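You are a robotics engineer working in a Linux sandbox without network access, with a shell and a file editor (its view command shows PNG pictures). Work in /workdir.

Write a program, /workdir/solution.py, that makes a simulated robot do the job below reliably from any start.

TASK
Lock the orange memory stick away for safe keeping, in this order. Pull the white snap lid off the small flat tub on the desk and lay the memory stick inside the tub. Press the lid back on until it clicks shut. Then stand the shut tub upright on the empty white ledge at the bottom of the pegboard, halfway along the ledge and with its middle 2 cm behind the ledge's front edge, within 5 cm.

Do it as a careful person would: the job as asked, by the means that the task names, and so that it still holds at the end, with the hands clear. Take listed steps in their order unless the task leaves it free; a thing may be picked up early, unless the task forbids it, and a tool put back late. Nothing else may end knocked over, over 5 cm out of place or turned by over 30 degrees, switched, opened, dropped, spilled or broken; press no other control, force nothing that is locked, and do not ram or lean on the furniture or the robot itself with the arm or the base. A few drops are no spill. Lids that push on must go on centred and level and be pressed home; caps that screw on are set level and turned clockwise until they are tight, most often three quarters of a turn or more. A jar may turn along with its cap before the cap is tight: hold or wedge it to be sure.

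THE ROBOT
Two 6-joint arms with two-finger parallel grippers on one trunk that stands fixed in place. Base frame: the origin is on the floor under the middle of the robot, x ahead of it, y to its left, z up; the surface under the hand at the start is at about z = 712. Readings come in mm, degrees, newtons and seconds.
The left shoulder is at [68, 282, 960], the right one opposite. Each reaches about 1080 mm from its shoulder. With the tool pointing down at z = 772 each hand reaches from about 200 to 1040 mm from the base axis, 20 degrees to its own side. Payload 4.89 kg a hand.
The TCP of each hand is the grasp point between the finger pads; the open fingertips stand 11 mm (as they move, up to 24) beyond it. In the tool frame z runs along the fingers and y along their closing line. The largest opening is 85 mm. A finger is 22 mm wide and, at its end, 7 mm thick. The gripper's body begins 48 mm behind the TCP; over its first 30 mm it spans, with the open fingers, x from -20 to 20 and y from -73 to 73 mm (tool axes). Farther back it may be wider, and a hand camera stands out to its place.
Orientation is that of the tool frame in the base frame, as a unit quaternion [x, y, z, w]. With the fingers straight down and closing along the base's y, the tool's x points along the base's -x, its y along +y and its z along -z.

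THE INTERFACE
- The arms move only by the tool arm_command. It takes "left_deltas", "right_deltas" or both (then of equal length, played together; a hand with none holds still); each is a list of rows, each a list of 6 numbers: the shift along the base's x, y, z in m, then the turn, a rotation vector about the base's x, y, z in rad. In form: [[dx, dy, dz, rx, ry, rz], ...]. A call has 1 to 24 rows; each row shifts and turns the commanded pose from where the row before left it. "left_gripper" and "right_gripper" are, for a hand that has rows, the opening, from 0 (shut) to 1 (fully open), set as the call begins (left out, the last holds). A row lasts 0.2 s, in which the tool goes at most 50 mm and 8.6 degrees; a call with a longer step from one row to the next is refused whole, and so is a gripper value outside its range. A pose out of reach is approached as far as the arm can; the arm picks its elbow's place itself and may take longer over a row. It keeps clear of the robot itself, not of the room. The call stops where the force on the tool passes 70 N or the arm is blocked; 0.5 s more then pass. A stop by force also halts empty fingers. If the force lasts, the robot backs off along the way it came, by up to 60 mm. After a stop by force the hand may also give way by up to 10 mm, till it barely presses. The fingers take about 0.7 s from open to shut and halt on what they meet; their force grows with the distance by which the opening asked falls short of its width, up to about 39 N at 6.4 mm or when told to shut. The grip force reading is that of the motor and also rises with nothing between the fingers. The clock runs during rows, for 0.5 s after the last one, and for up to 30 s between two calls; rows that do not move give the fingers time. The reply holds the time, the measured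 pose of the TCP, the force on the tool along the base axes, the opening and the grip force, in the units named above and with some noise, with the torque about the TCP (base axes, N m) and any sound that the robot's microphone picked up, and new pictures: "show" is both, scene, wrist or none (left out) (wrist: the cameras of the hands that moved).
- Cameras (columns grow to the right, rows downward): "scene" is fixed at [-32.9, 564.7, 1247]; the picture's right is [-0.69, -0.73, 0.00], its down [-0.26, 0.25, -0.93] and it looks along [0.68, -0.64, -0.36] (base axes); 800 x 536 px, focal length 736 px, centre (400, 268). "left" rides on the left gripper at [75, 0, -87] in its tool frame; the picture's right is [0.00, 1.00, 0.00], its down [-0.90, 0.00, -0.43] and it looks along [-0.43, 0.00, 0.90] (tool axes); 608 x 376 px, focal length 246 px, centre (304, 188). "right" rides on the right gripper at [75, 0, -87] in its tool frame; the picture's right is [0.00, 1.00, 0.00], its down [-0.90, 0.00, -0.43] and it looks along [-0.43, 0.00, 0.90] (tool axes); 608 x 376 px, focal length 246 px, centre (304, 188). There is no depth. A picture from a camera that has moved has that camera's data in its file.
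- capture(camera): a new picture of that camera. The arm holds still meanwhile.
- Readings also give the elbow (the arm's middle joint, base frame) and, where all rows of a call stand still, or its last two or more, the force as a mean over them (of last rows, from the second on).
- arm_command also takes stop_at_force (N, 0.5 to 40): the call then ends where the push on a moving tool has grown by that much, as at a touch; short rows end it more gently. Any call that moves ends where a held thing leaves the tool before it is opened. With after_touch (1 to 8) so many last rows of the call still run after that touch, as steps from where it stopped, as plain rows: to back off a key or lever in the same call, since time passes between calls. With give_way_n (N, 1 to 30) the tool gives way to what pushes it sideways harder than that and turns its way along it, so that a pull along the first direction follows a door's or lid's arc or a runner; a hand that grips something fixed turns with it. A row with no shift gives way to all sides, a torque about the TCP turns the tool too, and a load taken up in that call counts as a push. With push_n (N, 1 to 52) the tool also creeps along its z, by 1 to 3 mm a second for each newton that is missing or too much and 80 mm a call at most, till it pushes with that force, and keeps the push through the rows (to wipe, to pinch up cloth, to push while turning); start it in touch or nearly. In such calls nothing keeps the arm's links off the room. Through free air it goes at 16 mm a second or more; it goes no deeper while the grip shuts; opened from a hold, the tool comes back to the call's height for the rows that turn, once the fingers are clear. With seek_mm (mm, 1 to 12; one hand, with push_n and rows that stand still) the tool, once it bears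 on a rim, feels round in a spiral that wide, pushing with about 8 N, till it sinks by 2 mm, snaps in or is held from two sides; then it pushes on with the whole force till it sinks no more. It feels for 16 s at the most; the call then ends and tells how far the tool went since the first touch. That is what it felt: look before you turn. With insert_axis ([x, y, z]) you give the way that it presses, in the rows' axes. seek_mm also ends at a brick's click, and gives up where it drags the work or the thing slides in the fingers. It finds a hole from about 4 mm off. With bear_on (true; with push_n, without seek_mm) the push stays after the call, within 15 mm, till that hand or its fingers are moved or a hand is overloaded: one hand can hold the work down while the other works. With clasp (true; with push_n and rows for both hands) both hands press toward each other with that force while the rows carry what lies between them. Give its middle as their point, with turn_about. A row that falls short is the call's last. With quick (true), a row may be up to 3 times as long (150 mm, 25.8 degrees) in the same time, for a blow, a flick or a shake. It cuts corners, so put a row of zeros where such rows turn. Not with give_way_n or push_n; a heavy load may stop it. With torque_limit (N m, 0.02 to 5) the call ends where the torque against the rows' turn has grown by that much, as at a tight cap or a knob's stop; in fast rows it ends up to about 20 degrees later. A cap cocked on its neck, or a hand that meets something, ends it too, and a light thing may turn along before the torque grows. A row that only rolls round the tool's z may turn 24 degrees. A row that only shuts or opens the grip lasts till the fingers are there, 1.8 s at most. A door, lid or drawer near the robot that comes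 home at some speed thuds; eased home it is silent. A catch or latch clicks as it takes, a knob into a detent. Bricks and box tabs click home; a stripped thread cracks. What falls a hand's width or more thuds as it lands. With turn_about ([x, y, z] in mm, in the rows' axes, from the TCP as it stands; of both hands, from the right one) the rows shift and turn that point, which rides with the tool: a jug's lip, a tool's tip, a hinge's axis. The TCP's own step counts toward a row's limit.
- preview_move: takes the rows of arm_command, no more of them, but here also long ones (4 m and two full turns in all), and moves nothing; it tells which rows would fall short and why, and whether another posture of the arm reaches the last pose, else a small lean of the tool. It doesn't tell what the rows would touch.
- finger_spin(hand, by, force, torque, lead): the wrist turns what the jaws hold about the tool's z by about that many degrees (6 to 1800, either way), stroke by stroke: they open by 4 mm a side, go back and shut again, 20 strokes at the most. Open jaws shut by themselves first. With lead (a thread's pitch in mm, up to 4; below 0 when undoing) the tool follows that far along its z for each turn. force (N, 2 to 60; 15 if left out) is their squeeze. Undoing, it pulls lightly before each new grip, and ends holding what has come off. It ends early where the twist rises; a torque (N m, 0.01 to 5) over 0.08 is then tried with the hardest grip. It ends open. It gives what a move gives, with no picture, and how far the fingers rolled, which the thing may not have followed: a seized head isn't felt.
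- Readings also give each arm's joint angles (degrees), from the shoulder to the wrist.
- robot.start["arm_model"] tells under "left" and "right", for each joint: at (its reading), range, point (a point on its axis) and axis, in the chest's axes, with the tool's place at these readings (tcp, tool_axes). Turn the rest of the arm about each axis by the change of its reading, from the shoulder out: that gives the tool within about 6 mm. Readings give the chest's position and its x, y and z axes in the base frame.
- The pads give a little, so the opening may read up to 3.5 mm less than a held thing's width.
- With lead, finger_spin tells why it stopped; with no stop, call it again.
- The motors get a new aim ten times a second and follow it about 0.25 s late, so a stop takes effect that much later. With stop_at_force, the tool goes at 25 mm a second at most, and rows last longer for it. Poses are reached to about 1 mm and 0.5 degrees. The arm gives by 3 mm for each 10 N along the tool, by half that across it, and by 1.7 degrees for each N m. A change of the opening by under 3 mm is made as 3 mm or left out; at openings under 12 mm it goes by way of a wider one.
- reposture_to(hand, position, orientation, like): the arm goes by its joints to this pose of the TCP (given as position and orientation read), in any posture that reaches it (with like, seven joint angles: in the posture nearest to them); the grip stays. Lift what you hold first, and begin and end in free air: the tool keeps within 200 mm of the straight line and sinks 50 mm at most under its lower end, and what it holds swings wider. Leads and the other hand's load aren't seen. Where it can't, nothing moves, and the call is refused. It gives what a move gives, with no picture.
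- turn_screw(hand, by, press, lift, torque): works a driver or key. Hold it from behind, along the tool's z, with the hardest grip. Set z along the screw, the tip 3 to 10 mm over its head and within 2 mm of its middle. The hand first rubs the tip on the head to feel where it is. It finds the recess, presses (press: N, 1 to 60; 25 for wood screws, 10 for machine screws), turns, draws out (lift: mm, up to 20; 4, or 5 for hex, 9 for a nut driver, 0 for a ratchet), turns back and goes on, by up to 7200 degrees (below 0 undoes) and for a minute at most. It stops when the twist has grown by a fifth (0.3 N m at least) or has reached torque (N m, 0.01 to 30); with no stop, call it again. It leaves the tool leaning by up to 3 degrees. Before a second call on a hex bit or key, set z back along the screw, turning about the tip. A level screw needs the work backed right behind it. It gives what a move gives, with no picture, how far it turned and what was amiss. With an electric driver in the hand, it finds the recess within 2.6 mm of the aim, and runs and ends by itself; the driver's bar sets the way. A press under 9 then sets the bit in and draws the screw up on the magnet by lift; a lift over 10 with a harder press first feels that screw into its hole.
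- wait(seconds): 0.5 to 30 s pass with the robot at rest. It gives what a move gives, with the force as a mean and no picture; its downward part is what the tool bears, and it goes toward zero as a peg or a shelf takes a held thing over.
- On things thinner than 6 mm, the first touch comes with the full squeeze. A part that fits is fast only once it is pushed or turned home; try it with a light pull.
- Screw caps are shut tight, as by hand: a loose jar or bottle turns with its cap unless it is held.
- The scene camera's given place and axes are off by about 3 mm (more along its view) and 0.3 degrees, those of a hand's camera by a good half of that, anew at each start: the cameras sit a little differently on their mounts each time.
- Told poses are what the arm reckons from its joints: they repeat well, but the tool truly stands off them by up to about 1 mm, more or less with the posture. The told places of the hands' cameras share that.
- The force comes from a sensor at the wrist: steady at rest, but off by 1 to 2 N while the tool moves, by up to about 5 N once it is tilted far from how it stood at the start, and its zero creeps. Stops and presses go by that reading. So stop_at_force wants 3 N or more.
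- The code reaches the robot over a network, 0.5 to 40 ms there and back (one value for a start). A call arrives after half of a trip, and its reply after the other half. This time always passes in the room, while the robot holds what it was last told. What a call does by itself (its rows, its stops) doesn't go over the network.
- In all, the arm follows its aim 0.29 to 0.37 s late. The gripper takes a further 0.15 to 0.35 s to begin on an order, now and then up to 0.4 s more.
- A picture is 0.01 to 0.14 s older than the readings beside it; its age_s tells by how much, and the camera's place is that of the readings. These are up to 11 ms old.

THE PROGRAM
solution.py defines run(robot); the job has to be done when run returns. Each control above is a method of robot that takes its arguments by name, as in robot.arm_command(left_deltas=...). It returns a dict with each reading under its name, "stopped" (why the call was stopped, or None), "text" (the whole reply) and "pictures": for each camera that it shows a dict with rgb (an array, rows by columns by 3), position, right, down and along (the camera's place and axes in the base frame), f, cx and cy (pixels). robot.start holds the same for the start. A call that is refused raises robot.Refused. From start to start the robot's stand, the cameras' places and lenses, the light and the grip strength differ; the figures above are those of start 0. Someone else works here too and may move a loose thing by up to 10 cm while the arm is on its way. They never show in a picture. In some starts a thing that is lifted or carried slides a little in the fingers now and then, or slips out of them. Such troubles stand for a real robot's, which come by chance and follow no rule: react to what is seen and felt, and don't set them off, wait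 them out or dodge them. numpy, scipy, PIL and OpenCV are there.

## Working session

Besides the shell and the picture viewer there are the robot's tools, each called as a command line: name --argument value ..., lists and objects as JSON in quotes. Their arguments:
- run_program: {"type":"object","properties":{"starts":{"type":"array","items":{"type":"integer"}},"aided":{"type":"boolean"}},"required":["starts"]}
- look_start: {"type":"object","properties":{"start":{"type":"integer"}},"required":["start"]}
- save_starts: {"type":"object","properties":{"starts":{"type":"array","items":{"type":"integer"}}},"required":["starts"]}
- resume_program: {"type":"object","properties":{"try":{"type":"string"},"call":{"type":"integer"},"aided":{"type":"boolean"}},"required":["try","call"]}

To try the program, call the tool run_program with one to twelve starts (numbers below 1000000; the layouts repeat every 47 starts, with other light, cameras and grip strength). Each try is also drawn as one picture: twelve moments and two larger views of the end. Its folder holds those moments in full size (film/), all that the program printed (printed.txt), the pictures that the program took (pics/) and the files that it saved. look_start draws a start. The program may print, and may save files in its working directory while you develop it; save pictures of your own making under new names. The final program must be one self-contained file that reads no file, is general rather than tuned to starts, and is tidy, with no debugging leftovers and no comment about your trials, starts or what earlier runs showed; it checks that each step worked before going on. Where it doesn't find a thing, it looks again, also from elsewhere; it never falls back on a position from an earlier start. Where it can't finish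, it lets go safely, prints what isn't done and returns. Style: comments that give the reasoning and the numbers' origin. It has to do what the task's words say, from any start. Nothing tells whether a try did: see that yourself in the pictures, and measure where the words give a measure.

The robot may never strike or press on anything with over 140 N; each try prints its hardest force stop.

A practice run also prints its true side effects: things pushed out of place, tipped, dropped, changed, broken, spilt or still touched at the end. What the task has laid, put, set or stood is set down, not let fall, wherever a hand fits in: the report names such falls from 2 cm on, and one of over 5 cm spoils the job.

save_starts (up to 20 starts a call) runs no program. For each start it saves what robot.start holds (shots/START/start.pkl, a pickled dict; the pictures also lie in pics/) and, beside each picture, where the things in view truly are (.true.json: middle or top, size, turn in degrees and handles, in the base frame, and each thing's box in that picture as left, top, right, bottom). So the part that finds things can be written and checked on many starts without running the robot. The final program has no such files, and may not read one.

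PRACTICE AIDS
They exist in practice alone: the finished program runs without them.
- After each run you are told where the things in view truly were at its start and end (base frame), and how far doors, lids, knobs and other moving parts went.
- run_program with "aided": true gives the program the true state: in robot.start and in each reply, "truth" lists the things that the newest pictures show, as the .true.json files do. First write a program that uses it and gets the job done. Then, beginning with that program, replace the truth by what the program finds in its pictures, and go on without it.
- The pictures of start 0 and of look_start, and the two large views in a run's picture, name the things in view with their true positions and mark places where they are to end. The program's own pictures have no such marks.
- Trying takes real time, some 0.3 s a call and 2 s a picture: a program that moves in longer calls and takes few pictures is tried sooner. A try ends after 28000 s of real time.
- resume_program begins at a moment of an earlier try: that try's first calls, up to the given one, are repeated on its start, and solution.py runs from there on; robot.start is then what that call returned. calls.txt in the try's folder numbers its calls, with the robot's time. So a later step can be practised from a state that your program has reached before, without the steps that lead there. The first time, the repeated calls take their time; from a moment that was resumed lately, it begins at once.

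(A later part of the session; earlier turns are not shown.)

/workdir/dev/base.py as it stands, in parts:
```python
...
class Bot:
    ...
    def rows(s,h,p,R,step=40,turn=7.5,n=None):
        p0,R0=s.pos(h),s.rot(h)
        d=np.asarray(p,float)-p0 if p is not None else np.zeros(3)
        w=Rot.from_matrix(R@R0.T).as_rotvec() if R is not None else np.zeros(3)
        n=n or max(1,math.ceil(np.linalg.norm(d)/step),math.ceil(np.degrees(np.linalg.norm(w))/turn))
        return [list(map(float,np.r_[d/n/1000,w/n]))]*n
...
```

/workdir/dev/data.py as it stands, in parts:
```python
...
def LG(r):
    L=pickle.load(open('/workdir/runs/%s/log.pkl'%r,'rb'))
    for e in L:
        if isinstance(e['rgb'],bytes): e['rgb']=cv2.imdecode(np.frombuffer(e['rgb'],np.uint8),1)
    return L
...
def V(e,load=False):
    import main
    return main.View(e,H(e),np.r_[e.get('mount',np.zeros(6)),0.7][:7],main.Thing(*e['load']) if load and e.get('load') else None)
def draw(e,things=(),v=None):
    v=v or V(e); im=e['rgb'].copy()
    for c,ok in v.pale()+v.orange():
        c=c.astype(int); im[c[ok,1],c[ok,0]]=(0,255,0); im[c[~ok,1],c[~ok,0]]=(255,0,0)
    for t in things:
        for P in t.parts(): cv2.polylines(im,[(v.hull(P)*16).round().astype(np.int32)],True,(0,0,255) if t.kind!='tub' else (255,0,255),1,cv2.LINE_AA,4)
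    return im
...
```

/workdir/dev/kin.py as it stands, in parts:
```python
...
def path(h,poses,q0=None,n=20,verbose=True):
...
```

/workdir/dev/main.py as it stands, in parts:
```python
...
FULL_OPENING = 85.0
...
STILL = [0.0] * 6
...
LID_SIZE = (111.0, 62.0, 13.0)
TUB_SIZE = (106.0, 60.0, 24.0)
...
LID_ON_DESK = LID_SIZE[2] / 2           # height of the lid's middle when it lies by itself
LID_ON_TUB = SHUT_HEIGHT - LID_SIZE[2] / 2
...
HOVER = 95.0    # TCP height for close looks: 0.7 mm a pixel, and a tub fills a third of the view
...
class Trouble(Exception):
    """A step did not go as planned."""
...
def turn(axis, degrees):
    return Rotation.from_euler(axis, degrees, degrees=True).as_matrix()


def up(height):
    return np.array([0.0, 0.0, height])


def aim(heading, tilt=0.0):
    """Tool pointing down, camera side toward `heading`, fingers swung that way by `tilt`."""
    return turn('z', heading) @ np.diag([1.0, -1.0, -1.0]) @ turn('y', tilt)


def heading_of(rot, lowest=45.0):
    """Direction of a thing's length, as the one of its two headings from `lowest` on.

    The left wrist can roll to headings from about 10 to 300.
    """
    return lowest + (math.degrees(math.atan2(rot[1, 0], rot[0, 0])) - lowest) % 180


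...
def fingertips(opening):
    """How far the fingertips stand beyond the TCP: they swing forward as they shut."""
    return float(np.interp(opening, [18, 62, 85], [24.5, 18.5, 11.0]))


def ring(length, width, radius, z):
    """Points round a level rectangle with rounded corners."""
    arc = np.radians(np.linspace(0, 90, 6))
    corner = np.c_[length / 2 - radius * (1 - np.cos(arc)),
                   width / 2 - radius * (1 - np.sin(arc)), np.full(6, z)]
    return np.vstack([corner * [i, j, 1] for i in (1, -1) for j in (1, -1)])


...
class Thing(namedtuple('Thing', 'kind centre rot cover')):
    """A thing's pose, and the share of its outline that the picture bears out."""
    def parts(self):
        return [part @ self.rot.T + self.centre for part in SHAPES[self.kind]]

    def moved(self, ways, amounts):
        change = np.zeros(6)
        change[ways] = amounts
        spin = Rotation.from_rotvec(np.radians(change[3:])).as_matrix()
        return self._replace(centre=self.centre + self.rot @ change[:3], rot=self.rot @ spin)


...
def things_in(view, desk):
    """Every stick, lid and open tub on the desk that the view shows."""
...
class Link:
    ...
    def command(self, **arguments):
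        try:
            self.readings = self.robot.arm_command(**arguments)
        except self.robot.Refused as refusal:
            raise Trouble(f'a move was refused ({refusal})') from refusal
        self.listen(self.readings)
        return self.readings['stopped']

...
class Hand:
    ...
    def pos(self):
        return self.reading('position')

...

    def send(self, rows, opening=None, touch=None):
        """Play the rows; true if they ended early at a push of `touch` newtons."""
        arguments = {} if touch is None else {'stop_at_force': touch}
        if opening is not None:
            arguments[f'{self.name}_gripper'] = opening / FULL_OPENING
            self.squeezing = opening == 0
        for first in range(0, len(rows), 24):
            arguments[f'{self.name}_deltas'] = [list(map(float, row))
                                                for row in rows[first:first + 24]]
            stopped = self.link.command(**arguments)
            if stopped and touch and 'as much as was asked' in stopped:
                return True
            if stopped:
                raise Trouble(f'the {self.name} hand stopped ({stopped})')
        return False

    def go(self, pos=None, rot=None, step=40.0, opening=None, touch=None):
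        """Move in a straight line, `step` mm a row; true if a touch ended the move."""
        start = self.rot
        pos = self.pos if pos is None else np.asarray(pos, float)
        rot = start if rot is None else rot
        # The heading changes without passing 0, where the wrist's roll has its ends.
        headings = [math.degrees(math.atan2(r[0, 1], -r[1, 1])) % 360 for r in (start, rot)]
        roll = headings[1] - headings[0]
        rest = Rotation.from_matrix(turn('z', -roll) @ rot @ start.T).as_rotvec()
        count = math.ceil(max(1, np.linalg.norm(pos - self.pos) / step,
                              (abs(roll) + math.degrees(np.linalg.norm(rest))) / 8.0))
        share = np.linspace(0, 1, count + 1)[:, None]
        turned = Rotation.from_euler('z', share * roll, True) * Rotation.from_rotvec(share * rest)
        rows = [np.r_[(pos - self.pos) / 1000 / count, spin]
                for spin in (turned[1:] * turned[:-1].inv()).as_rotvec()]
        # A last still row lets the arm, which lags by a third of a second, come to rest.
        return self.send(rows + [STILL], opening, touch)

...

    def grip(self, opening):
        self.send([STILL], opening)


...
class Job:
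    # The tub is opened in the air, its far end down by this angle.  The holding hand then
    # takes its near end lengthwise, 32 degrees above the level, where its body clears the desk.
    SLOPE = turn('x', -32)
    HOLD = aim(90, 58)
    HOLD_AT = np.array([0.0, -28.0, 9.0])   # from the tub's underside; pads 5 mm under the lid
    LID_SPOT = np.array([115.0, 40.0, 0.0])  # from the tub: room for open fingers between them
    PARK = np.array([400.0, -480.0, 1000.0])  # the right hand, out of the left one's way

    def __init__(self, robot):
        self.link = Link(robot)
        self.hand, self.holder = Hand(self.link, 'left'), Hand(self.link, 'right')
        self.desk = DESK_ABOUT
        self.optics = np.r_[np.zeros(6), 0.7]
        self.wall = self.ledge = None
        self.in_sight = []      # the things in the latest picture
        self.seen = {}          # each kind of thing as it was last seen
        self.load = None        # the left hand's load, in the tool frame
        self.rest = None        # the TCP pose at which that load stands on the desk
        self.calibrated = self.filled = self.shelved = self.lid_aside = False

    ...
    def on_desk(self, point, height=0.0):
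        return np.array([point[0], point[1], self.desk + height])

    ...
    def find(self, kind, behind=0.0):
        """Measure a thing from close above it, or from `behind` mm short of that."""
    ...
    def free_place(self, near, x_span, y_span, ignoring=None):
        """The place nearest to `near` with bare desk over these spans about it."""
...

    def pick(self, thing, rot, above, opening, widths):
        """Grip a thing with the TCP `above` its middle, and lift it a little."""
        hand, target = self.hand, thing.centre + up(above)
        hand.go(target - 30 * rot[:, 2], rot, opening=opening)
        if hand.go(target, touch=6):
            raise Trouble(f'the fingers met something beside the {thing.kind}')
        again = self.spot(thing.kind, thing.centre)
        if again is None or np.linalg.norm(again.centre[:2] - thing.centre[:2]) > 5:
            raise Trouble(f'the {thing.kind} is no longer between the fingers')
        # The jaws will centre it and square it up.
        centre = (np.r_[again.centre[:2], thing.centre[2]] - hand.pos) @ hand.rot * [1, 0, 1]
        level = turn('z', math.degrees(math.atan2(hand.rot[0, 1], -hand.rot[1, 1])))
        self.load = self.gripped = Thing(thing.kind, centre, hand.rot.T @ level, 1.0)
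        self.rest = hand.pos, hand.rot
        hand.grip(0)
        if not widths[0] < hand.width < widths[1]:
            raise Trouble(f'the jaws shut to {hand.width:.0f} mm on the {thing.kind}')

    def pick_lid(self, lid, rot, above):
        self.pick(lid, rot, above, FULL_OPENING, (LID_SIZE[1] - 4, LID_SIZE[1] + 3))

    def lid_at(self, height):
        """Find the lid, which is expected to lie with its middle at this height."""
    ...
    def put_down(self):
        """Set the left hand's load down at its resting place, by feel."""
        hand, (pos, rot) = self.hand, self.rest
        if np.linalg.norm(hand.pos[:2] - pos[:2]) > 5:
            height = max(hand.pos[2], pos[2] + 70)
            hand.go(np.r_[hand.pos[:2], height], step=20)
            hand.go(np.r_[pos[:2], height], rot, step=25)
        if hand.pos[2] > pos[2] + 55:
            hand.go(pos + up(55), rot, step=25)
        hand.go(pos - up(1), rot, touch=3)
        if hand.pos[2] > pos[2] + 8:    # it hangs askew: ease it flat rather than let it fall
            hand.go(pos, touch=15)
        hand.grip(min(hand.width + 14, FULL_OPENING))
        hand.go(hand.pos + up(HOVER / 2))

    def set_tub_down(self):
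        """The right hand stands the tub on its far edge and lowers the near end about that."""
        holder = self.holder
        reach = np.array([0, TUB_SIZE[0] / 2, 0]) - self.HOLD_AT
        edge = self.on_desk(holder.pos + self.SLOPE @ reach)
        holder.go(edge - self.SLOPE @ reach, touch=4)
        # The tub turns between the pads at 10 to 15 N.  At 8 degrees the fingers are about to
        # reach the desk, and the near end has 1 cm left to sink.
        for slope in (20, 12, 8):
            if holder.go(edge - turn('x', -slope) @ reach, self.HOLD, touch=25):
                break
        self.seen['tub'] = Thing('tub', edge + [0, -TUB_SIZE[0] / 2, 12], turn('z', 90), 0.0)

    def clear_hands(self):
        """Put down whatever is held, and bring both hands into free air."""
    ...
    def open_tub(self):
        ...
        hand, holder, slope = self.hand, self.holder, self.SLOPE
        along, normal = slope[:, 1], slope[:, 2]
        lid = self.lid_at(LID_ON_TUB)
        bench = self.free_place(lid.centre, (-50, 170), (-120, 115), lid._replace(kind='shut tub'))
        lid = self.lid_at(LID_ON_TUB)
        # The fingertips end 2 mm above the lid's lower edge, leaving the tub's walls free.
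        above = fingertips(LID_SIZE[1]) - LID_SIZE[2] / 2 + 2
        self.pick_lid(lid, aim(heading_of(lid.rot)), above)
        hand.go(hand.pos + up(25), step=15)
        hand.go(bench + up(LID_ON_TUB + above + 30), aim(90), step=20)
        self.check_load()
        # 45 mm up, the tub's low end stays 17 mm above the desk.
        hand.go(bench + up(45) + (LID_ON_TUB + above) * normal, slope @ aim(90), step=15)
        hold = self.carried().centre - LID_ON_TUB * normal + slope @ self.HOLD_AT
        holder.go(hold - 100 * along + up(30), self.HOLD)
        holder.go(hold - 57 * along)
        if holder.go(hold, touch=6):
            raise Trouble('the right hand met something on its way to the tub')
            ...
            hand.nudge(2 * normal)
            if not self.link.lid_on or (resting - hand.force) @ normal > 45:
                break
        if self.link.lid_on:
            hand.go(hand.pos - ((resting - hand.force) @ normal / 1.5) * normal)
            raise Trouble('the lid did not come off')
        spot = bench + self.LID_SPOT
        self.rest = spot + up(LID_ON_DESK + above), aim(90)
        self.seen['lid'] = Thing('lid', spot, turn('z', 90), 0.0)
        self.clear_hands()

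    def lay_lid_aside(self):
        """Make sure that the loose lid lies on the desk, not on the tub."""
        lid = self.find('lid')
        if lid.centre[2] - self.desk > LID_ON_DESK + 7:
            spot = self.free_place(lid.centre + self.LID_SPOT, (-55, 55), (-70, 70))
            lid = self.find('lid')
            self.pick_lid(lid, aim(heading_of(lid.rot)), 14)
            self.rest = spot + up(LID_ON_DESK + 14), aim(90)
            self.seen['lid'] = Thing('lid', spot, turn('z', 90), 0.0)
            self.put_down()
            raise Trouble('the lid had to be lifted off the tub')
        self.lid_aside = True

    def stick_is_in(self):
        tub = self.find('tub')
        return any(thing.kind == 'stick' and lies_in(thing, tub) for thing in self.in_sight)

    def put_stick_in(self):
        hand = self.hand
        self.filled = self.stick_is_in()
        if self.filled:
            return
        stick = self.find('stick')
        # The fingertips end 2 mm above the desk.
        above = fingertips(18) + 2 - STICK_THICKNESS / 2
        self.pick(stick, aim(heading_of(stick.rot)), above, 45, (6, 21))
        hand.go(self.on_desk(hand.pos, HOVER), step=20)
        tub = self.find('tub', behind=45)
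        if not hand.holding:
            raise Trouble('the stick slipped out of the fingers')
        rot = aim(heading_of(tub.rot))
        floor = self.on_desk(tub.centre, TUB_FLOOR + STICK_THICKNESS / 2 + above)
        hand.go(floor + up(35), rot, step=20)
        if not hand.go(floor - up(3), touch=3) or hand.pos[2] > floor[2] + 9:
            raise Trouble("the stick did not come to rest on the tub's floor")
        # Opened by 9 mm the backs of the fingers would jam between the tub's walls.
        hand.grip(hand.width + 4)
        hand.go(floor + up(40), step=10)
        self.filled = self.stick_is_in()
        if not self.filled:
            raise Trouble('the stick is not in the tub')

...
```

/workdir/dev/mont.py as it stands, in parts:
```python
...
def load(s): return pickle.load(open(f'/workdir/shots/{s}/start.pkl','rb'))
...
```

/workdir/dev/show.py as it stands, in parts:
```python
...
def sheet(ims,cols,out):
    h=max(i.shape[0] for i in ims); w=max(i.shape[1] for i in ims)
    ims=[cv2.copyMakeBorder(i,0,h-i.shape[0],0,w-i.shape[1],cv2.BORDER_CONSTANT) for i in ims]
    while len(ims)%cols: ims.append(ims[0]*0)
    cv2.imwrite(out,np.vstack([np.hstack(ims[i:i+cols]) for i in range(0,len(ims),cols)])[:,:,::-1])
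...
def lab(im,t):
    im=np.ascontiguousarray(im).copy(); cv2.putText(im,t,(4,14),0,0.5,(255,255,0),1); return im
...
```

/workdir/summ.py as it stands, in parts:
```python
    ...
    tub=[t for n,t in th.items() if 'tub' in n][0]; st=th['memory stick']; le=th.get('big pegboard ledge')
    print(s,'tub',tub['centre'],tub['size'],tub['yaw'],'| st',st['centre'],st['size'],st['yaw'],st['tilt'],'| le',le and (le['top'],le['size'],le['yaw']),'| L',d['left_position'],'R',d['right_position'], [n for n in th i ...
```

```bash
cd /workdir; python3 - <<'E'
s=open('dev/main.py').read()
def rep(a,b):
    global s
    assert s.count(a)==1,(s.count(a),a)
    s=s.replace(a,b)
rep('''    def moved(self, ways, amounts):''','''    def footprint(self):
        return cv2.convexHull(np.vstack(self.parts())[:, :2].astype(np.float32))

    def moved(self, ways, amounts):''')
a=s.index('    def send(self, rows'); b=s.index('    def go(self, pos=None')
s=s[:a]+'''    def send(self, rows, opening=None, touch=None, **arguments):
        """Play the rows; true if they ended early at a push of `touch` newtons."""
        deltas = f'{self.name}_deltas'
        if touch is not None:
            arguments['stop_at_force'] = touch
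        if opening is not None:
            arguments[f'{self.name}_gripper'] = opening / FULL_OPENING
            self.squeezing = False
        for first in range(0, len(rows), 24):
            arguments[deltas] = [list(map(float, row)) for row in rows[first:first + 24]]
            stopped = self.link.command(**arguments)
            if stopped and touch and 'as much as was asked' in stopped:
                return True
            if stopped:
                # Fingers that have lost their load need a second to shut and so to show it.
                self.link.command(**{deltas: [STILL] * 5})
                raise Trouble(f'{self.name} hand {stopped.split(";")[0]}')
        return False

'''+s[b:]
rep('''    def grip(self, opening):
        self.send([STILL], opening)
''','''    def squeeze(self):
        self.send([STILL], opening=0)
        self.squeezing = True

    def release(self, opening):
        self.send([STILL], opening=min(opening, FULL_OPENING))
''')
s=s.replace('.grip(0)','.squeeze()').replace('hand.grip(min(hand.width + 14, FULL_OPENING))','hand.release(hand.width + 14)').replace('.grip(','.release(')
rep('''                holder.release(76)
''','''                if holder.holding:
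                    holder.release(76)
''')
a=s.index('    def pick(self, thing'); b=s.index('        again = self.spot(')
s=s[:a]+'''    def slide_clear(self, thing, away_from):
        """Drag a thing 5 cm from a place under the shut fingertips, which grip it better than
        the desk does."""
        hand, rot = self.hand, aim(heading_of(thing.rot))
        way = self.on_desk(thing.centre) - self.on_desk(away_from)
        way /= max(np.linalg.norm(way), 1e-6)
        start = self.on_desk(thing.centre + 4 * way, fingertips(0))
        hand.go(self.on_desk(start, HOVER), rot)
        hand.go(start + up(55), opening=0)
        if hand.go(start + up(5), touch=3):
            hand.send([np.r_[way * 0.003, 0, 0, 0]] * 16, push_n=6)
            self.seen[thing.kind] = thing._replace(centre=thing.centre + 48 * way)
        hand.go(hand.pos + up(50))
        raise Trouble(f'the {thing.kind} had to be slid clear')

    def pick(self, thing, rot, above, opening, widths):
        """Grip a thing with the TCP `above` its middle; its width must lie within `widths`."""
        hand, target = self.hand, thing.centre + up(above)
        # A finger is 22 mm wide and, at the height of the tub's rim, 14 mm thick.
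        fingers = (target + ring(28, opening + 32, 1, 0) @ rot.T)[:, :2].astype(np.float32)
        for other in self.in_sight:
            top = np.vstack(other.parts())[:, 2].max()
            if (other.kind != thing.kind and top > target[2] - fingertips(widths[0])
                    and cv2.intersectConvexConvex(cv2.convexHull(fingers), other.footprint())[0]):
                self.slide_clear(thing, other.centre)
        hand.go(target - 45 * rot[:, 2], rot, opening=opening)
        if hand.go(target, touch=5):
            hand.go(target - 45 * rot[:, 2])
            if self.blocked == thing.kind:      # twice running: it wasn't just being moved
                self.blocked = None
                self.slide_clear(thing, thing.centre + thing.rot[:, 0] * np.sign(
                    (thing.centre - self.on_desk(self.MIDDLE)) @ thing.rot[:, 0] + 1e-6))
            self.blocked = thing.kind
            raise Trouble(f'the fingers met something beside the {thing.kind}')
        self.blocked = None
'''+s[b:]
rep("self.pick(lid, rot, above, FULL_OPENING, (LID_SIZE[1] - 4, LID_SIZE[1] + 3))","self.pick(lid, rot, above, 78, (LID_SIZE[1] - 4, LID_SIZE[1] + 3))")
rep("above, 45, (6, 21))","above, 38, (6, 21))")
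rep("    PARK = np.array(","    MIDDLE = (570, 70)                      # of the area in which both hands work at ease\n    PARK = np.array(")
rep("        self.calibrated = self.filled","        self.blocked = None     # the thing at which the last grip was blocked\n        self.calibrated = self.filled")
a=s.index('    def lay_lid_aside(self):'); b=s.index('    def stick_is_in(self):')
s=s[:a]+'''    def lay_lid_aside(self):
        """Make sure that the loose lid lies flat on the desk and apart from the tub."""
        lid = self.find('lid')
        height = lid.centre[2] - self.desk
        if height > LID_ON_TUB - 6:
            spot = self.free_place(lid.centre + self.LID_SPOT, (-60, 60), (-70, 70))
            lid = self.lid_at(LID_ON_TUB)
            self.pick_lid(lid, aim(heading_of(lid.rot)), 14)
            self.rest = spot + up(LID_ON_DESK + 14), aim(90)
            self.seen['lid'] = Thing('lid', spot, turn('z', 90), 0.0)
            raise Trouble('the lid had to be lifted off the tub')
        if height > LID_ON_DESK + 5 or lid.cover < 0.8:
            tubs = [thing for thing in self.in_sight if thing.kind == 'tub'] + [self.seen['tub']]
            self.slide_clear(lid, tubs[0].centre)
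        self.lid_aside = True

'''+s[b:]
rep('''        self.seen['lid'] = Thing('lid', spot, turn('z', 90), 0.0)
        self.clear_hands()
''','''        self.seen['lid'] = Thing('lid', spot, turn('z', 90), 0.0)
''')
rep('''        hand.go(hand.pos + up(25), step=15)
''','''        self.seen['tub'] = Thing('tub', bench, turn('z', 90), 0.0)
        hand.go(hand.pos + up(25), step=15)
''')
rep('''        self.seen['tub'] = Thing('tub', edge + [0, -TUB_SIZE[0] / 2, 12], turn('z', 90), 0.0)
''','')
open('dev/main.py','w').write(s)
E
cat > dev/sab.py <<'E'

# ---- staged mishaps
_SCEN=%s
def _scen(job):
    return _SCEN.get(round(job.link.robot.start['left_position'][0],1),(None,))
_done=[]
_press=Job.press
def _p(self,home,rot):
    sc=_scen(self)
    if sc[0]=='lid' and not _done:
        _done.append(1); self.hand.go(home+np.array(sc[1])+up(15),turn('z',sc[2])@rot); self.hand.go(home+np.array(sc[1])); self.hand.release(80); self.hand.send([STILL]*4)
        raise Trouble('STAGED %%s'%%(sc,))
    return _press(self,home,rot)
Job.press=_p
_find=Job.find
def _f(self,kind,behind=0.0):
    t=_find(self,kind,behind); sc=_scen(self)
    if sc[0]=='stick' and behind and not _done:
        _done.append(1); p=t.centre+np.array(sc[1])+up(22); self.hand.go(self.on_desk(p,HOVER),aim(heading_of(t.rot)+sc[2])); self.hand.go(p); self.hand.release(40); self.hand.send([STILL]*4)
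        raise Trouble('STAGED %%s'%%(sc,))
    return t
Job.find=_f
_chk=Job.check_load
def _c(self):
    r=_chk(self); sc=_scen(self)
    if sc[0]=='drop' and not _done and self.hand.pos[2]>900:
        _done.append(1); self.hand.go(self.hand.pos+np.array(sc[1]),Rotation.from_rotvec(np.radians(sc[2])).as_matrix()@self.hand.rot); self.hand.release(85); self.hand.send([STILL]*5)
        raise Trouble('STAGED %%s'%%(sc,))
    return r
Job.check_load=_c
E
cat > dev/mk.py <<'E'
import sys,pickle
"""mk.py ['{start: scenario}']  builds solution.py = main + hook (+ staged mishaps)"""
s=open('/workdir/dev/main.py').read()+open('/workdir/dev/hook.py').read()
if len(sys.argv)>1:
    sc={round(pickle.load(open(f'/workdir/shots/{k}/start.pkl','rb'))['left_position'][0],1):v for k,v in eval(sys.argv[1]).items()}
    s+=open('/workdir/dev/sab.py').read()%repr(sc)
open('/workdir/solution.py','w').write(s); compile(s,'solution.py','exec')
E
python3 dev/mk.py "{3:('lid',(20,0,12),0),4:('lid',(42,0,12),0),8:('lid',(0,65,12),0),17:('lid',(-25,30,12),40),22:('stick',(-42,0,30),0),1:('stick',(-25,20,30),60)}"
```

```text
(no output)
```

run_program --starts '[2,16,3,4,8,17,22,1]' --aided true

```text
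start 2: the program ran to its end; ended at 206 s after 146 calls; force stops 0; side effects: none; picture: runs/017_start2/film.png
truly, at the start (base frame, mm): flat clear tub middle [550.0, 50.0, 724.0], turned -90.0 degrees; memory stick middle [480.0, -128.0, 716.0], turned 0.0 degrees; big pegboard ledge top [923.0, 103.0, 916.0], turned -90.0 degrees; coloured pencil middle [910.0, -184.0, 1020.0], turned -141.0 degrees; coloured pencil middle [910.0, -163.0, 1020.0], turned -167.0 degrees; coloured pencil middle [910.0, -201.0, 1020.0], turned -133.0 degrees; coloured pencil middle [910.0, -220.0, 1020.0], turned -146.0 degrees; coloured pencil middle [917.0, -170.0, 1019.0], turned 117.0 degrees; coloured pencil middle [916.0, -228.0, 1019.0], turned -155.0 degrees; coloured pencil middle [923.0, -214.0, 1017.0], turned 143.0 degrees; coloured pencil middle [924.0, -155.0, 1016.0], turned -135.0 degrees; jute pouch middle [935.0, -198.0, 1258.0], turned -90.0 degrees; jute pouch middle [935.0, 407.0, 1022.0], turned -90.0 degrees; jute pouch middle [935.0, -192.0, 1022.0], turned -90.0 degrees; coloured pencil middle [952.0, -203.0, 1022.0], turned 95.0 degrees; coloured pencil middle [954.0, -183.0, 1022.0], turned -10.0 degrees
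truly, at the end (base frame, mm): flat clear tub middle [924.0, 103.0, 928.0], turned -90.0 degrees; memory stick middle [927.0, 107.0, 925.0], turned 0.0 degrees; big pegboard ledge top [923.0, 103.0, 916.0], turned -90.0 degrees; flat tub lid middle [924.0, 103.0, 948.0], turned -90.0 degrees; sticker pack middle [965.0, 163.0, 1148.0], turned -90.0 degrees; postcard middle [965.0, 9.0, 1222.0], turned -90.0 degrees; coloured pencil middle [910.0, -201.0, 1020.0], turned -133.0 degrees; jute pouch middle [935.0, -192.0, 1022.0], turned -90.0 degrees; coloured pencil middle [923.0, -214.0, 1017.0], turned 143.0 degrees; coloured pencil middle [910.0, -220.0, 1020.0], turned -146.0 degrees; coloured pencil middle [916.0, -228.0, 1019.0], turned -155.0 degrees; drawing compass middle [947.0, 20.0, 1344.0], turned -90.0 degrees; jute pouch middle [935.0, -198.0, 1258.0], turned -90.0 degrees
206 Done: the stick is in the shut tub, and the tub stands on the ledge.

start 16: the program ran to its end; ended at 206 s after 146 calls; force stops 0; side effects: none; picture: runs/017_start16/film.png
truly, at the start (base frame, mm): flat clear tub middle [550.0, 0.0, 724.0], turned -90.0 degrees; memory stick middle [480.0, -179.0, 716.0], turned 0.0 degrees; big pegboard ledge top [924.0, 53.0, 916.0], turned -90.0 degrees; sticker pack middle [966.0, 113.0, 1148.0], turned -90.0 degrees; jute pouch middle [935.0, 357.0, 1022.0], turned -90.0 degrees; jute pouch middle [935.0, -248.0, 1258.0], turned -90.0 degrees; coloured pencil middle [910.0, -213.0, 1020.0], turned -167.0 degrees; coloured pencil middle [910.0, -234.0, 1020.0], turned -141.0 degrees; coloured pencil middle [910.0, -251.0, 1020.0], turned -133.0 degrees; coloured pencil middle [910.0, -271.0, 1020.0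], turned -146.0 degrees; coloured pencil middle [917.0, -221.0, 1019.0], turned 117.0 degrees; flat tub lid middle [550.0, 0.0, 743.0], turned -90.0 degrees; coloured pencil middle [916.0, -278.0, 1019.0], turned -155.0 degrees; postcard middle [965.0, -41.0, 1222.0], turned -90.0 degrees; coloured pencil middle [924.0, -206.0, 1016.0], turned -135.0 degrees; coloured pencil middle [923.0, -264.0, 1017.0], turned 143.0 degrees
truly, at the end (base frame, mm): flat clear tub middle [921.0, 52.0, 928.0], turned -90.0 degrees; memory stick middle [927.0, 58.0, 925.0], turned -1.0 degrees; big pegboard ledge top [924.0, 53.0, 916.0], turned -90.0 degrees; flat tub lid middle [921.0, 52.0, 948.0], turned -90.0 degrees; sticker pack middle [966.0, 113.0, 1148.0], turned -90.0 degrees; coloured pencil middle [910.0, -213.0, 1020.0], turned -167.0 degrees; coloured pencil middle [924.0, -206.0, 1016.0], turned -135.0 degrees; postcard middle [965.0, -41.0, 1222.0], turned -90.0 degrees; coloured pencil middle [917.0, -221.0, 1019.0], turned 117.0 degrees; coloured pencil middle [910.0, -234.0, 1020.0], turned -141.0 degrees; coloured pencil middle [910.0, -251.0, 1020.0], turned -133.0 degrees; jute pouch middle [935.0, -242.0, 1022.0], turned -90.0 degrees; coloured pencil middle [954.0, -233.0, 1022.0], turned -10.0 degrees; jute pouch middle [935.0, 357.0, 1022.0], turned -90.0 degrees; coloured pencil middle [923.0, -264.0, 1017.0], turned 143.0 degrees; coloured pencil middle [910.0, -271.0, 1020.0], turned -146.0 degrees
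206 Done: the stick is in the shut tub, and the tub stands on the ledge.

start 3: the program ran to its end; ended at 273 s after 189 calls; force stops 0; side effects: none; picture: runs/017_start3/film.png
truly, at the start (base frame, mm): flat clear tub middle [550.0, 100.0, 724.0], turned -90.0 degrees; memory stick middle [480.0, -78.0, 716.0], turned 0.0 degrees; big pegboard ledge top [923.0, 153.0, 916.0], turned -90.0 degrees; felt pen middle [914.0, 410.0, 1254.0], turned 61.0 degrees
truly, at the end (base frame, mm): flat clear tub middle [921.0, 154.0, 928.0], turned -90.0 degrees; memory stick middle [923.0, 160.0, 925.0], turned 0.0 degrees; big pegboard ledge top [923.0, 153.0, 916.0], turned -90.0 degrees; flat tub lid middle [921.0, 154.0, 948.0], turned -90.0 degrees; sticker pack middle [965.0, 213.0, 1148.0], turned -90.0 degrees; coloured pencil middle [910.0, -113.0, 1020.0], turned -167.0 degrees; coloured pencil middle [924.0, -105.0, 1016.0], turned -135.0 degrees; postcard middle [965.0, 59.0, 1222.0], turned -90.0 degrees; coloured pencil middle [917.0, -120.0, 1019.0], turned 117.0 degrees; felt pen middle [927.0, 425.0, 1014.0], turned 152.0 degrees; coloured pencil middle [910.0, -134.0, 1020.0], turned -141.0 degrees; coloured pencil middle [910.0, -151.0, 1020.0], turned -133.0 degrees; jute pouch middle [935.0, -142.0, 1022.0], turned -90.0 degrees; coloured pencil middle [954.0, -133.0, 1022.0], turned -10.0 degrees; jute pouch middle [935.0, 457.0, 1022.0], turned -90.0 degrees; coloured pencil middle [923.0, -164.0, 1017.0], turned 143.0 degrees
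153 Setback: STAGED ('lid', (20, 0, 12), 0).
178 Setback: the lid had to be lifted off the tub.
272 Done: the stick is in the shut tub, and the tub stands on the ledge.

start 4: the program ran to its end; ended at 420 s after 273 calls; force stops 0; side effects: none; picture: runs/017_start4/film.png
truly, at the start (base frame, mm): flat clear tub middle [550.0, 0.0, 724.0], turned -90.0 degrees; memory stick middle [480.0, -179.0, 716.0], turned 0.0 degrees; big pegboard ledge top [924.0, 53.0, 916.0], turned -90.0 degrees; coloured pencil middle [910.0, -271.0, 1020.0], turned -146.0 degrees; coloured pencil middle [910.0, -251.0, 1020.0], turned -133.0 degrees; coloured pencil middle [916.0, -278.0, 1019.0], turned -155.0 degrees; coloured pencil middle [910.0, -234.0, 1020.0], turned -141.0 degrees; coloured pencil middle [920.0, -247.0, 1020.0], turned -8.0 degrees; coloured pencil middle [923.0, -264.0, 1017.0], turned 143.0 degrees; coloured pencil middle [910.0, -213.0, 1020.0], turned -167.0 degrees; felt pen middle [912.0, -432.0, 1017.0], turned -52.0 degrees; coloured pencil middle [917.0, -221.0, 1019.0], turned 117.0 degrees; felt pen middle [912.0, -447.0, 1017.0], turned 122.0 degrees; paint brush middle [909.0, -278.0, 1267.0], turned 146.0 degrees; paint brush middle [909.0, -262.0, 1267.0], turned 174.0 degrees; felt pen middle [928.0, -425.0, 1011.0], turned -117.0 degrees
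truly, at the end (base frame, mm): flat clear tub middle [922.0, 54.0, 928.0], turned -90.0 degrees; memory stick middle [924.0, 60.0, 925.0], turned 0.0 degrees; big pegboard ledge top [924.0, 53.0, 916.0], turned -90.0 degrees; flat tub lid middle [922.0, 54.0, 948.0], turned -91.0 degrees; sticker pack middle [966.0, 113.0, 1148.0], turned -90.0 degrees; coloured pencil middle [910.0, -213.0, 1020.0], turned -167.0 degrees; coloured pencil middle [924.0, -206.0, 1016.0], turned -135.0 degrees; coloured pencil middle [917.0, -221.0, 1019.0], turned 117.0 degrees; coloured pencil middle [910.0, -234.0, 1020.0], turned -141.0 degrees; coloured pencil middle [910.0, -251.0, 1020.0], turned -133.0 degrees; coloured pencil middle [920.0, -247.0, 1020.0], turned -8.0 degrees; jute pouch middle [935.0, -242.0, 1022.0], turned -90.0 degrees; coloured pencil middle [954.0, -233.0, 1022.0], turned -10.0 degrees; coloured pencil middle [923.0, -264.0, 1017.0], turned 143.0 degrees; coloured pencil middle [910.0, -271.0, 1020.0], turned -146.0 degrees; coloured pencil middle [952.0, -253.0, 1022.0], turned 95.0 degrees
154 Setback: STAGED ('lid', (42, 0, 12), 0).
220 Setback: the lid was not found.
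287 Setback: the lid was not found.
334 Setback: the lid had to be slid clear.
420 Done: the stick is in the shut tub, and the tub stands on the ledge.

start 8: the program ran to its end; ended at 350 s after 236 calls; force stops 0; side effects: none; picture: runs/017_start8/film.png
truly, at the start (base frame, mm): flat clear tub middle [550.0, 50.0, 724.0], turned -90.0 degrees; memory stick middle [480.0, -129.0, 716.0], turned 0.0 degrees; big pegboard ledge top [924.0, 103.0, 916.0], turned -90.0 degrees; paint brush middle [914.0, -204.0, 1265.0], turned 18.0 degrees; paint brush middle [912.0, -159.0, 1282.0], turned -132.0 degrees; paint brush middle [926.0, -164.0, 1270.0], turned -123.0 degrees; jute pouch middle [935.0, -198.0, 1258.0], turned -90.0 degrees; coloured pencil middle [910.0, -201.0, 1020.0], turned -133.0 degrees; coloured pencil middle [910.0, -163.0, 1020.0], turned -167.0 degrees; coloured pencil middle [923.0, -214.0, 1017.0], turned 143.0 degrees; coloured pencil middle [924.0, -156.0, 1016.0], turned -135.0 degrees; spotted washi tape middle [420.0, 250.0, 719.0], turned -90.0 degrees; paint brush middle [952.0, -207.0, 1290.0], turned 25.0 degrees
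truly, at the end (base frame, mm): flat clear tub middle [550.0, 41.0, 724.0], turned -90.0 degrees; big pegboard ledge top [924.0, 103.0, 916.0], turned -90.0 degrees; flat tub lid middle [555.0, 112.0, 737.0], turned -89.0 degrees
118 Setback: the stick is no longer between the fingers.
171 Setback: STAGED ('lid', (0, 65, 12), 0).
188 Setback: the lid lies 39 mm above the desk.
197 Setback: the lid lies 39 mm above the desk.
206 Setback: the lid lies 39 mm above the desk.
228 Setback: the lid lies 39 mm above the desk.
237 Setback: the lid lies 39 mm above the desk.
246 Setback: the lid lies 39 mm above the desk.
255 Setback: the lid lies 39 mm above the desk.
264 Setback: the lid lies 39 mm above the desk.
273 Setback: the lid lies 39 mm above the desk.
307 Setback: the lid is no longer between the fingers.
334 Setback: the lid is no longer between the fingers.
349 Setback: the lid is no longer between the fingers.
350 Not done: pressing the lid on, standing the tub on the ledge.

start 17: the program ran to its end; ended at 285 s after 199 calls; force stops 0; side effects: none; picture: runs/017_start17/film.png
truly, at the start (base frame, mm): flat clear tub middle [550.0, 50.0, 724.0], turned -90.0 degrees; memory stick middle [480.0, -129.0, 716.0], turned 0.0 degrees; big pegboard ledge top [924.0, 103.0, 916.0], turned -90.0 degrees; felt pen middle [912.0, 375.0, 1010.0], turned 56.0 degrees; jute pouch middle [935.0, 396.0, 1266.0], turned -90.0 degrees; felt pen middle [912.0, 405.0, 1014.0], turned 50.0 degrees; felt pen middle [912.0, 420.0, 1014.0], turned -99.0 degrees; felt pen middle [913.0, 436.0, 1010.0], turned -100.0 degrees; felt pen middle [927.0, 375.0, 1014.0], turned 152.0 degrees; felt pen middle [929.0, 386.0, 1007.0], turned -165.0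 degrees; coloured pencil middle [910.0, -163.0, 1020.0], turned -167.0 degrees; coloured pencil middle [910.0, -184.0, 1020.0], turned -141.0 degrees; coloured pencil middle [910.0, -201.0, 1020.0], turned -133.0 degrees; coloured pencil middle [910.0, -221.0, 1020.0], turned -146.0 degrees; coloured pencil middle [917.0, -171.0, 1019.0], turned 117.0 degrees; jute pouch middle [935.0, 407.0, 1022.0], turned -90.0 degrees
truly, at the end (base frame, mm): flat clear tub middle [923.0, 103.0, 928.0], turned -90.0 degrees; memory stick middle [924.0, 107.0, 925.0], turned 0.0 degrees; big pegboard ledge top [924.0, 103.0, 916.0], turned -90.0 degrees; flat tub lid middle [923.0, 103.0, 948.0], turned -91.0 degrees; sticker pack middle [966.0, 163.0, 1148.0], turned -90.0 degrees; coloured pencil middle [910.0, -163.0, 1020.0], turned -167.0 degrees; coloured pencil middle [924.0, -156.0, 1016.0], turned -135.0 degrees; postcard middle [965.0, 9.0, 1222.0], turned -90.0 degrees; felt pen middle [912.0, 375.0, 1010.0], turned 56.0 degrees; coloured pencil middle [917.0, -171.0, 1019.0], turned 117.0 degrees; felt pen middle [927.0, 375.0, 1014.0], turned 152.0 degrees; coloured pencil middle [910.0, -184.0, 1020.0], turned -141.0 degrees; felt pen middle [929.0, 386.0, 1007.0], turned -165.0 degrees; felt pen middle [912.0, 405.0, 1014.0], turned 50.0 degrees; coloured pencil middle [910.0, -201.0, 1020.0], turned -133.0 degrees; jute pouch middle [935.0, -192.0, 1022.0], turned -90.0 degrees
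truly, parts that move: lower sixth clear drawer slides from 0 (shut) to 45 (open) mm: -0 at the start, -0 to -0 on the way, -0 at the end
124 Setback: left hand stopped in row 5 (left hand): the held thing left the tool.
174 Setback: STAGED ('lid', (-25, 30, 12), 40).
194 Setback: the lid had to be lifted off the tub.
286 Done: the stick is in the shut tub, and the tub stands on the ledge.

start 22: the program ran to its end; ended at 266 s after 180 calls; force stops 0; side effects: none; picture: runs/017_start22/film.png
truly, at the start (base frame, mm): flat clear tub middle [550.0, 0.0, 724.0], turned -90.0 degrees; memory stick middle [480.0, -179.0, 716.0], turned 0.0 degrees; big pegboard ledge top [924.0, 53.0, 916.0], turned -90.0 degrees; coloured pencil middle [910.0, -234.0, 1020.0], turned -141.0 degrees; coloured pencil middle [910.0, -213.0, 1020.0], turned -167.0 degrees; jute pouch middle [935.0, -248.0, 1258.0], turned -90.0 degrees; coloured pencil middle [920.0, -247.0, 1020.0], turned -8.0 degrees; coloured pencil middle [917.0, -221.0, 1019.0], turned 117.0 degrees; coloured pencil middle [923.0, -264.0, 1017.0], turned 143.0 degrees; coloured pencil middle [924.0, -206.0, 1016.0], turned -135.0 degrees; felt pen middle [912.0, -432.0, 1017.0], turned -52.0 degrees; jute pouch middle [935.0, -242.0, 1022.0], turned -90.0 degrees; coloured pencil middle [952.0, -253.0, 1022.0], turned 95.0 degrees; spotted washi tape middle [420.0, 200.0, 719.0], turned -90.0 degrees; coloured pencil middle [954.0, -233.0, 1022.0], turned -10.0 degrees; felt pen middle [928.0, -425.0, 1011.0], turned -117.0 degrees
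truly, at the end (base frame, mm): flat clear tub middle [924.0, 53.0, 928.0], turned -90.0 degrees; memory stick middle [926.0, 59.0, 925.0], turned 1.0 degrees; big pegboard ledge top [924.0, 53.0, 916.0], turned -90.0 degrees; flat tub lid middle [924.0, 53.0, 948.0], turned -90.0 degrees; sticker pack middle [966.0, 113.0, 1148.0], turned -90.0 degrees; coloured pencil middle [910.0, -213.0, 1020.0], turned -167.0 degrees; coloured pencil middle [924.0, -206.0, 1016.0], turned -135.0 degrees; postcard middle [965.0, -41.0, 1222.0], turned -90.0 degrees; felt pen middle [912.0, 325.0, 1010.0], turned 56.0 degrees; coloured pencil middle [917.0, -221.0, 1019.0], turned 117.0 degrees; felt pen middle [927.0, 325.0, 1014.0], turned 152.0 degrees; coloured pencil middle [910.0, -234.0, 1020.0], turned -141.0 degrees; felt pen middle [929.0, 336.0, 1007.0], turned -165.0 degrees; felt pen middle [912.0, 355.0, 1014.0], turned 50.0 degrees; felt pen middle [925.0, 351.0, 1010.0], turned -103.0 degrees; coloured pencil middle [920.0, -247.0, 1020.0], turned -8.0 degrees
130 Setback: STAGED ('stick', (-42, 0, 30), 0).
157 Setback: the stick had to be slid clear.
266 Done: the stick is in the shut tub, and the tub stands on the ledge.

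start 1: the program ran to its end; ended at 211 s after 149 calls; force stops 0; side effects: none; picture: runs/017_start1/film.png
truly, at the start (base frame, mm): flat clear tub middle [550.0, 0.0, 724.0], turned -90.0 degrees; memory stick middle [480.0, -179.0, 716.0], turned 0.0 degrees; big pegboard ledge top [924.0, 53.0, 916.0], turned -90.0 degrees; coloured pencil middle [910.0, -271.0, 1020.0], turned -146.0 degrees; coloured pencil middle [916.0, -278.0, 1019.0], turned -155.0 degrees; coloured pencil middle [910.0, -251.0, 1020.0], turned -133.0 degrees; coloured pencil middle [923.0, -264.0, 1017.0], turned 143.0 degrees; coloured pencil middle [910.0, -234.0, 1020.0], turned -141.0 degrees; coloured pencil middle [920.0, -247.0, 1020.0], turned -8.0 degrees; jute pouch middle [935.0, -461.0, 1024.0], turned -90.0 degrees; jute pouch middle [935.0, -248.0, 1258.0], turned -90.0 degrees; coloured pencil middle [910.0, -213.0, 1020.0], turned -167.0 degrees; coloured pencil middle [917.0, -221.0, 1019.0], turned 117.0 degrees; coloured pencil middle [924.0, -206.0, 1016.0], turned -135.0 degrees; coloured pencil middle [952.0, -253.0, 1022.0], turned 95.0 degrees; jute pouch middle [935.0, -242.0, 1022.0], turned -90.0 degrees
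truly, at the end (base frame, mm): flat clear tub middle [922.0, 53.0, 928.0], turned -91.0 degrees; memory stick middle [920.0, 76.0, 925.0], turned 39.0 degrees; big pegboard ledge top [924.0, 53.0, 916.0], turned -90.0 degrees; flat tub lid middle [922.0, 53.0, 948.0], turned -91.0 degrees; sticker pack middle [966.0, 113.0, 1148.0], turned -90.0 degrees; coloured pencil middle [910.0, -213.0, 1020.0], turned -167.0 degrees; coloured pencil middle [924.0, -206.0, 1016.0], turned -135.0 degrees; postcard middle [965.0, -41.0, 1222.0], turned -90.0 degrees; coloured pencil middle [917.0, -221.0, 1019.0], turned 117.0 degrees; coloured pencil middle [910.0, -234.0, 1020.0], turned -141.0 degrees; coloured pencil middle [910.0, -251.0, 1020.0], turned -133.0 degrees; coloured pencil middle [920.0, -247.0, 1020.0], turned -8.0 degrees; jute pouch middle [935.0, -242.0, 1022.0], turned -90.0 degrees; coloured pencil middle [923.0, -264.0, 1017.0], turned 143.0 degrees; coloured pencil middle [910.0, -271.0, 1020.0], turned -146.0 degrees; coloured pencil middle [952.0, -253.0, 1022.0], turned 95.0 degrees
126 Setback: STAGED ('stick', (-25, 20, 30), 60).
211 Done: the stick is in the shut tub, and the tub stands on the ledge.
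```

```bash
cd /workdir; grep -E "pic|Setb|>> spot" runs/017_start4/trace.txt | awk '$1>153 && $1<185' | cut -c1-175|head -14; echo; grep -E "pic|Setb|>> spot" runs/017_start8/trace.txt | awk '$1>171 && $1<190 || $1>295 && $1<309' | cut -c1-175; python3 - <<'E'
import sys; sys.path.insert(0,'/workdir/dev')
from data import *; from main import *
ims=[]
for r,ts in (('017_start4',(154,175)),('017_start8',(171,300)),('017_start17',(174,)),('017_start3',(153,))):
    L=LG(r)
    for t in ts:
        es=[e for e in L if e['t']>t and 'spot' in e['tag']]
        es=[e for e in es if np.linalg.norm(e['pos'][:2]-e['truth']['lid']['centre'][:2])<40] or es
        e=es[0]; v=V(e); T=things_in(v,e['desk']); ims.append(lab(draw(e,T,v),r+' %d '%e['t']+' '.join('%s z%d c%.2f'%(x.kind,x.centre[2]-712,x.cover) for x in T)))
sheet(ims,2,'/workdir/v.png')
E
```

```text
 153.7 Setback: STAGED ('lid', (42, 0, 12), 0).
 156.3 pic 29 look<spot<find [665.1  39.4 807.2] 84.8 tub [550, -10, 724] -90/0 stick [550, -4, 720] 0/90 lid [605, -9, 731] -90/26
 156.3 >> spot None
 160.4 pic 30 look<leads<find [ 480.2   50.  1102.5] 84.8 tub [550, -10, 724] -90/0 stick [550, -4, 720] 0/90 lid [605, -9, 731] -90/26
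 164.6 pic 31 look<spot<find [601.6  -9.6 807.9] 84.8 tub [550, -10, 724] -90/0 stick [550, -4, 720] 0/90 lid [605, -9, 731] -90/26
 164.6 >> spot None
 166.3 pic 32 look<spot<find [551.6  -9.2 806.8] 84.8 tub [550, -10, 724] -90/0 stick [550, -4, 720] 0/90 lid [605, -9, 731] -90/26
 166.3 >> spot None
 170.2 pic 33 look<leads<find [ 479.5 -130.1 1011.9] 84.8 tub [550, -10, 724] -90/0 stick [550, -4, 720] 0/90 lid [605, -9, 731] -90/26
 174.0 pic 34 look<spot<find [551.5  -9.7 807.1] 84.8 tub [550, -10, 724] -90/0 stick [550, -4, 720] 0/90 lid [605, -9, 731] -90/26
 174.0 >> spot None
 177.8 pic 35 look<leads<find [ 479.6  249.9 1012.2] 84.8 tub [550, -10, 724] -90/0 stick [550, -4, 720] 0/90 lid [605, -9, 731] -90/26
 181.6 pic 36 look<spot<find [551.  -11.  806.6] 84.8 tub [550, -10, 724] -90/0 stick [550, -4, 720] 0/90 lid [605, -9, 731] -90/26
 181.6 >> spot None

 173.3 pic 34 look<spot<find [665.   88.8 806.4] 84.8 tub [550, 41, 724] -90/0 stick [549, 47, 720] 0/90 lid [555, 112, 737] -89/20
 173.3 >> spot None
 177.2 pic 35 look<leads<find [ 480.3   50.7 1101.9] 84.8 tub [550, 41, 724] -90/0 stick [549, 47, 720] 0/90 lid [555, 112, 737] -89/20
 181.3 pic 36 look<spot<find [557.1 106.5 805.9] 84.8 tub [550, 41, 724] -90/0 stick [549, 47, 720] 0/90 lid [555, 112, 737] -89/20
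 181.3 >> spot lid [555.5 110.4 747.6] h88.3 c0.50
 185.1 pic 37 free_place<lay_lid_aside [ 611.1  151.  1041.5] 84.8 tub [550, 41, 724] -90/0 stick [549, 47, 720] 0/90 lid [555, 112, 737] -89/20
 188.4 pic 38 look<spot<find [555.8 109.7 806. ] 84.8 tub [550, 41, 724] -90/0 stick [549, 47, 720] 0/90 lid [555, 112, 737] -89/20
 188.4 >> spot lid [551.8 111.3 750.5] h94.1 c0.51
 188.4 Setback: the lid lies 39 mm above the desk.
 295.5 pic 73 look<spot<find [551.7 101.  806.2] 84.8 tub [550, 41, 724] -90/0 stick [549, 47, 720] 0/90 lid [555, 112, 737] -89/20
 295.5 >> spot lid [551.4 109.7 749.2] h94.8 c0.51
 299.6 pic 74 free_place<lay_lid_aside [ 606.6  150.1 1041. ] 84.8 tub [550, 41, 724] -90/0 stick [549, 47, 720] 0/90 lid [555, 112, 737] -89/20
 302.7 pic 75 look<spot<find [551.5 109.2 806.5] 84.8 tub [550, 41, 724] -90/0 stick [549, 47, 720] 0/90 lid [555, 112, 737] -89/20
 302.7 >> spot lid [555.3 110.8 747.9] h88.5 c0.52
 307.2 pic 76 look<spot<pick [555.  111.3 757. ] 78.0 tub [550, 41, 724] -90/0 stick [549, 47, 720] 0/90 lid [555, 112, 737] -89/20
 307.2 >> spot None
 307.2 Setback: the lid is no longer between the fingers.
```

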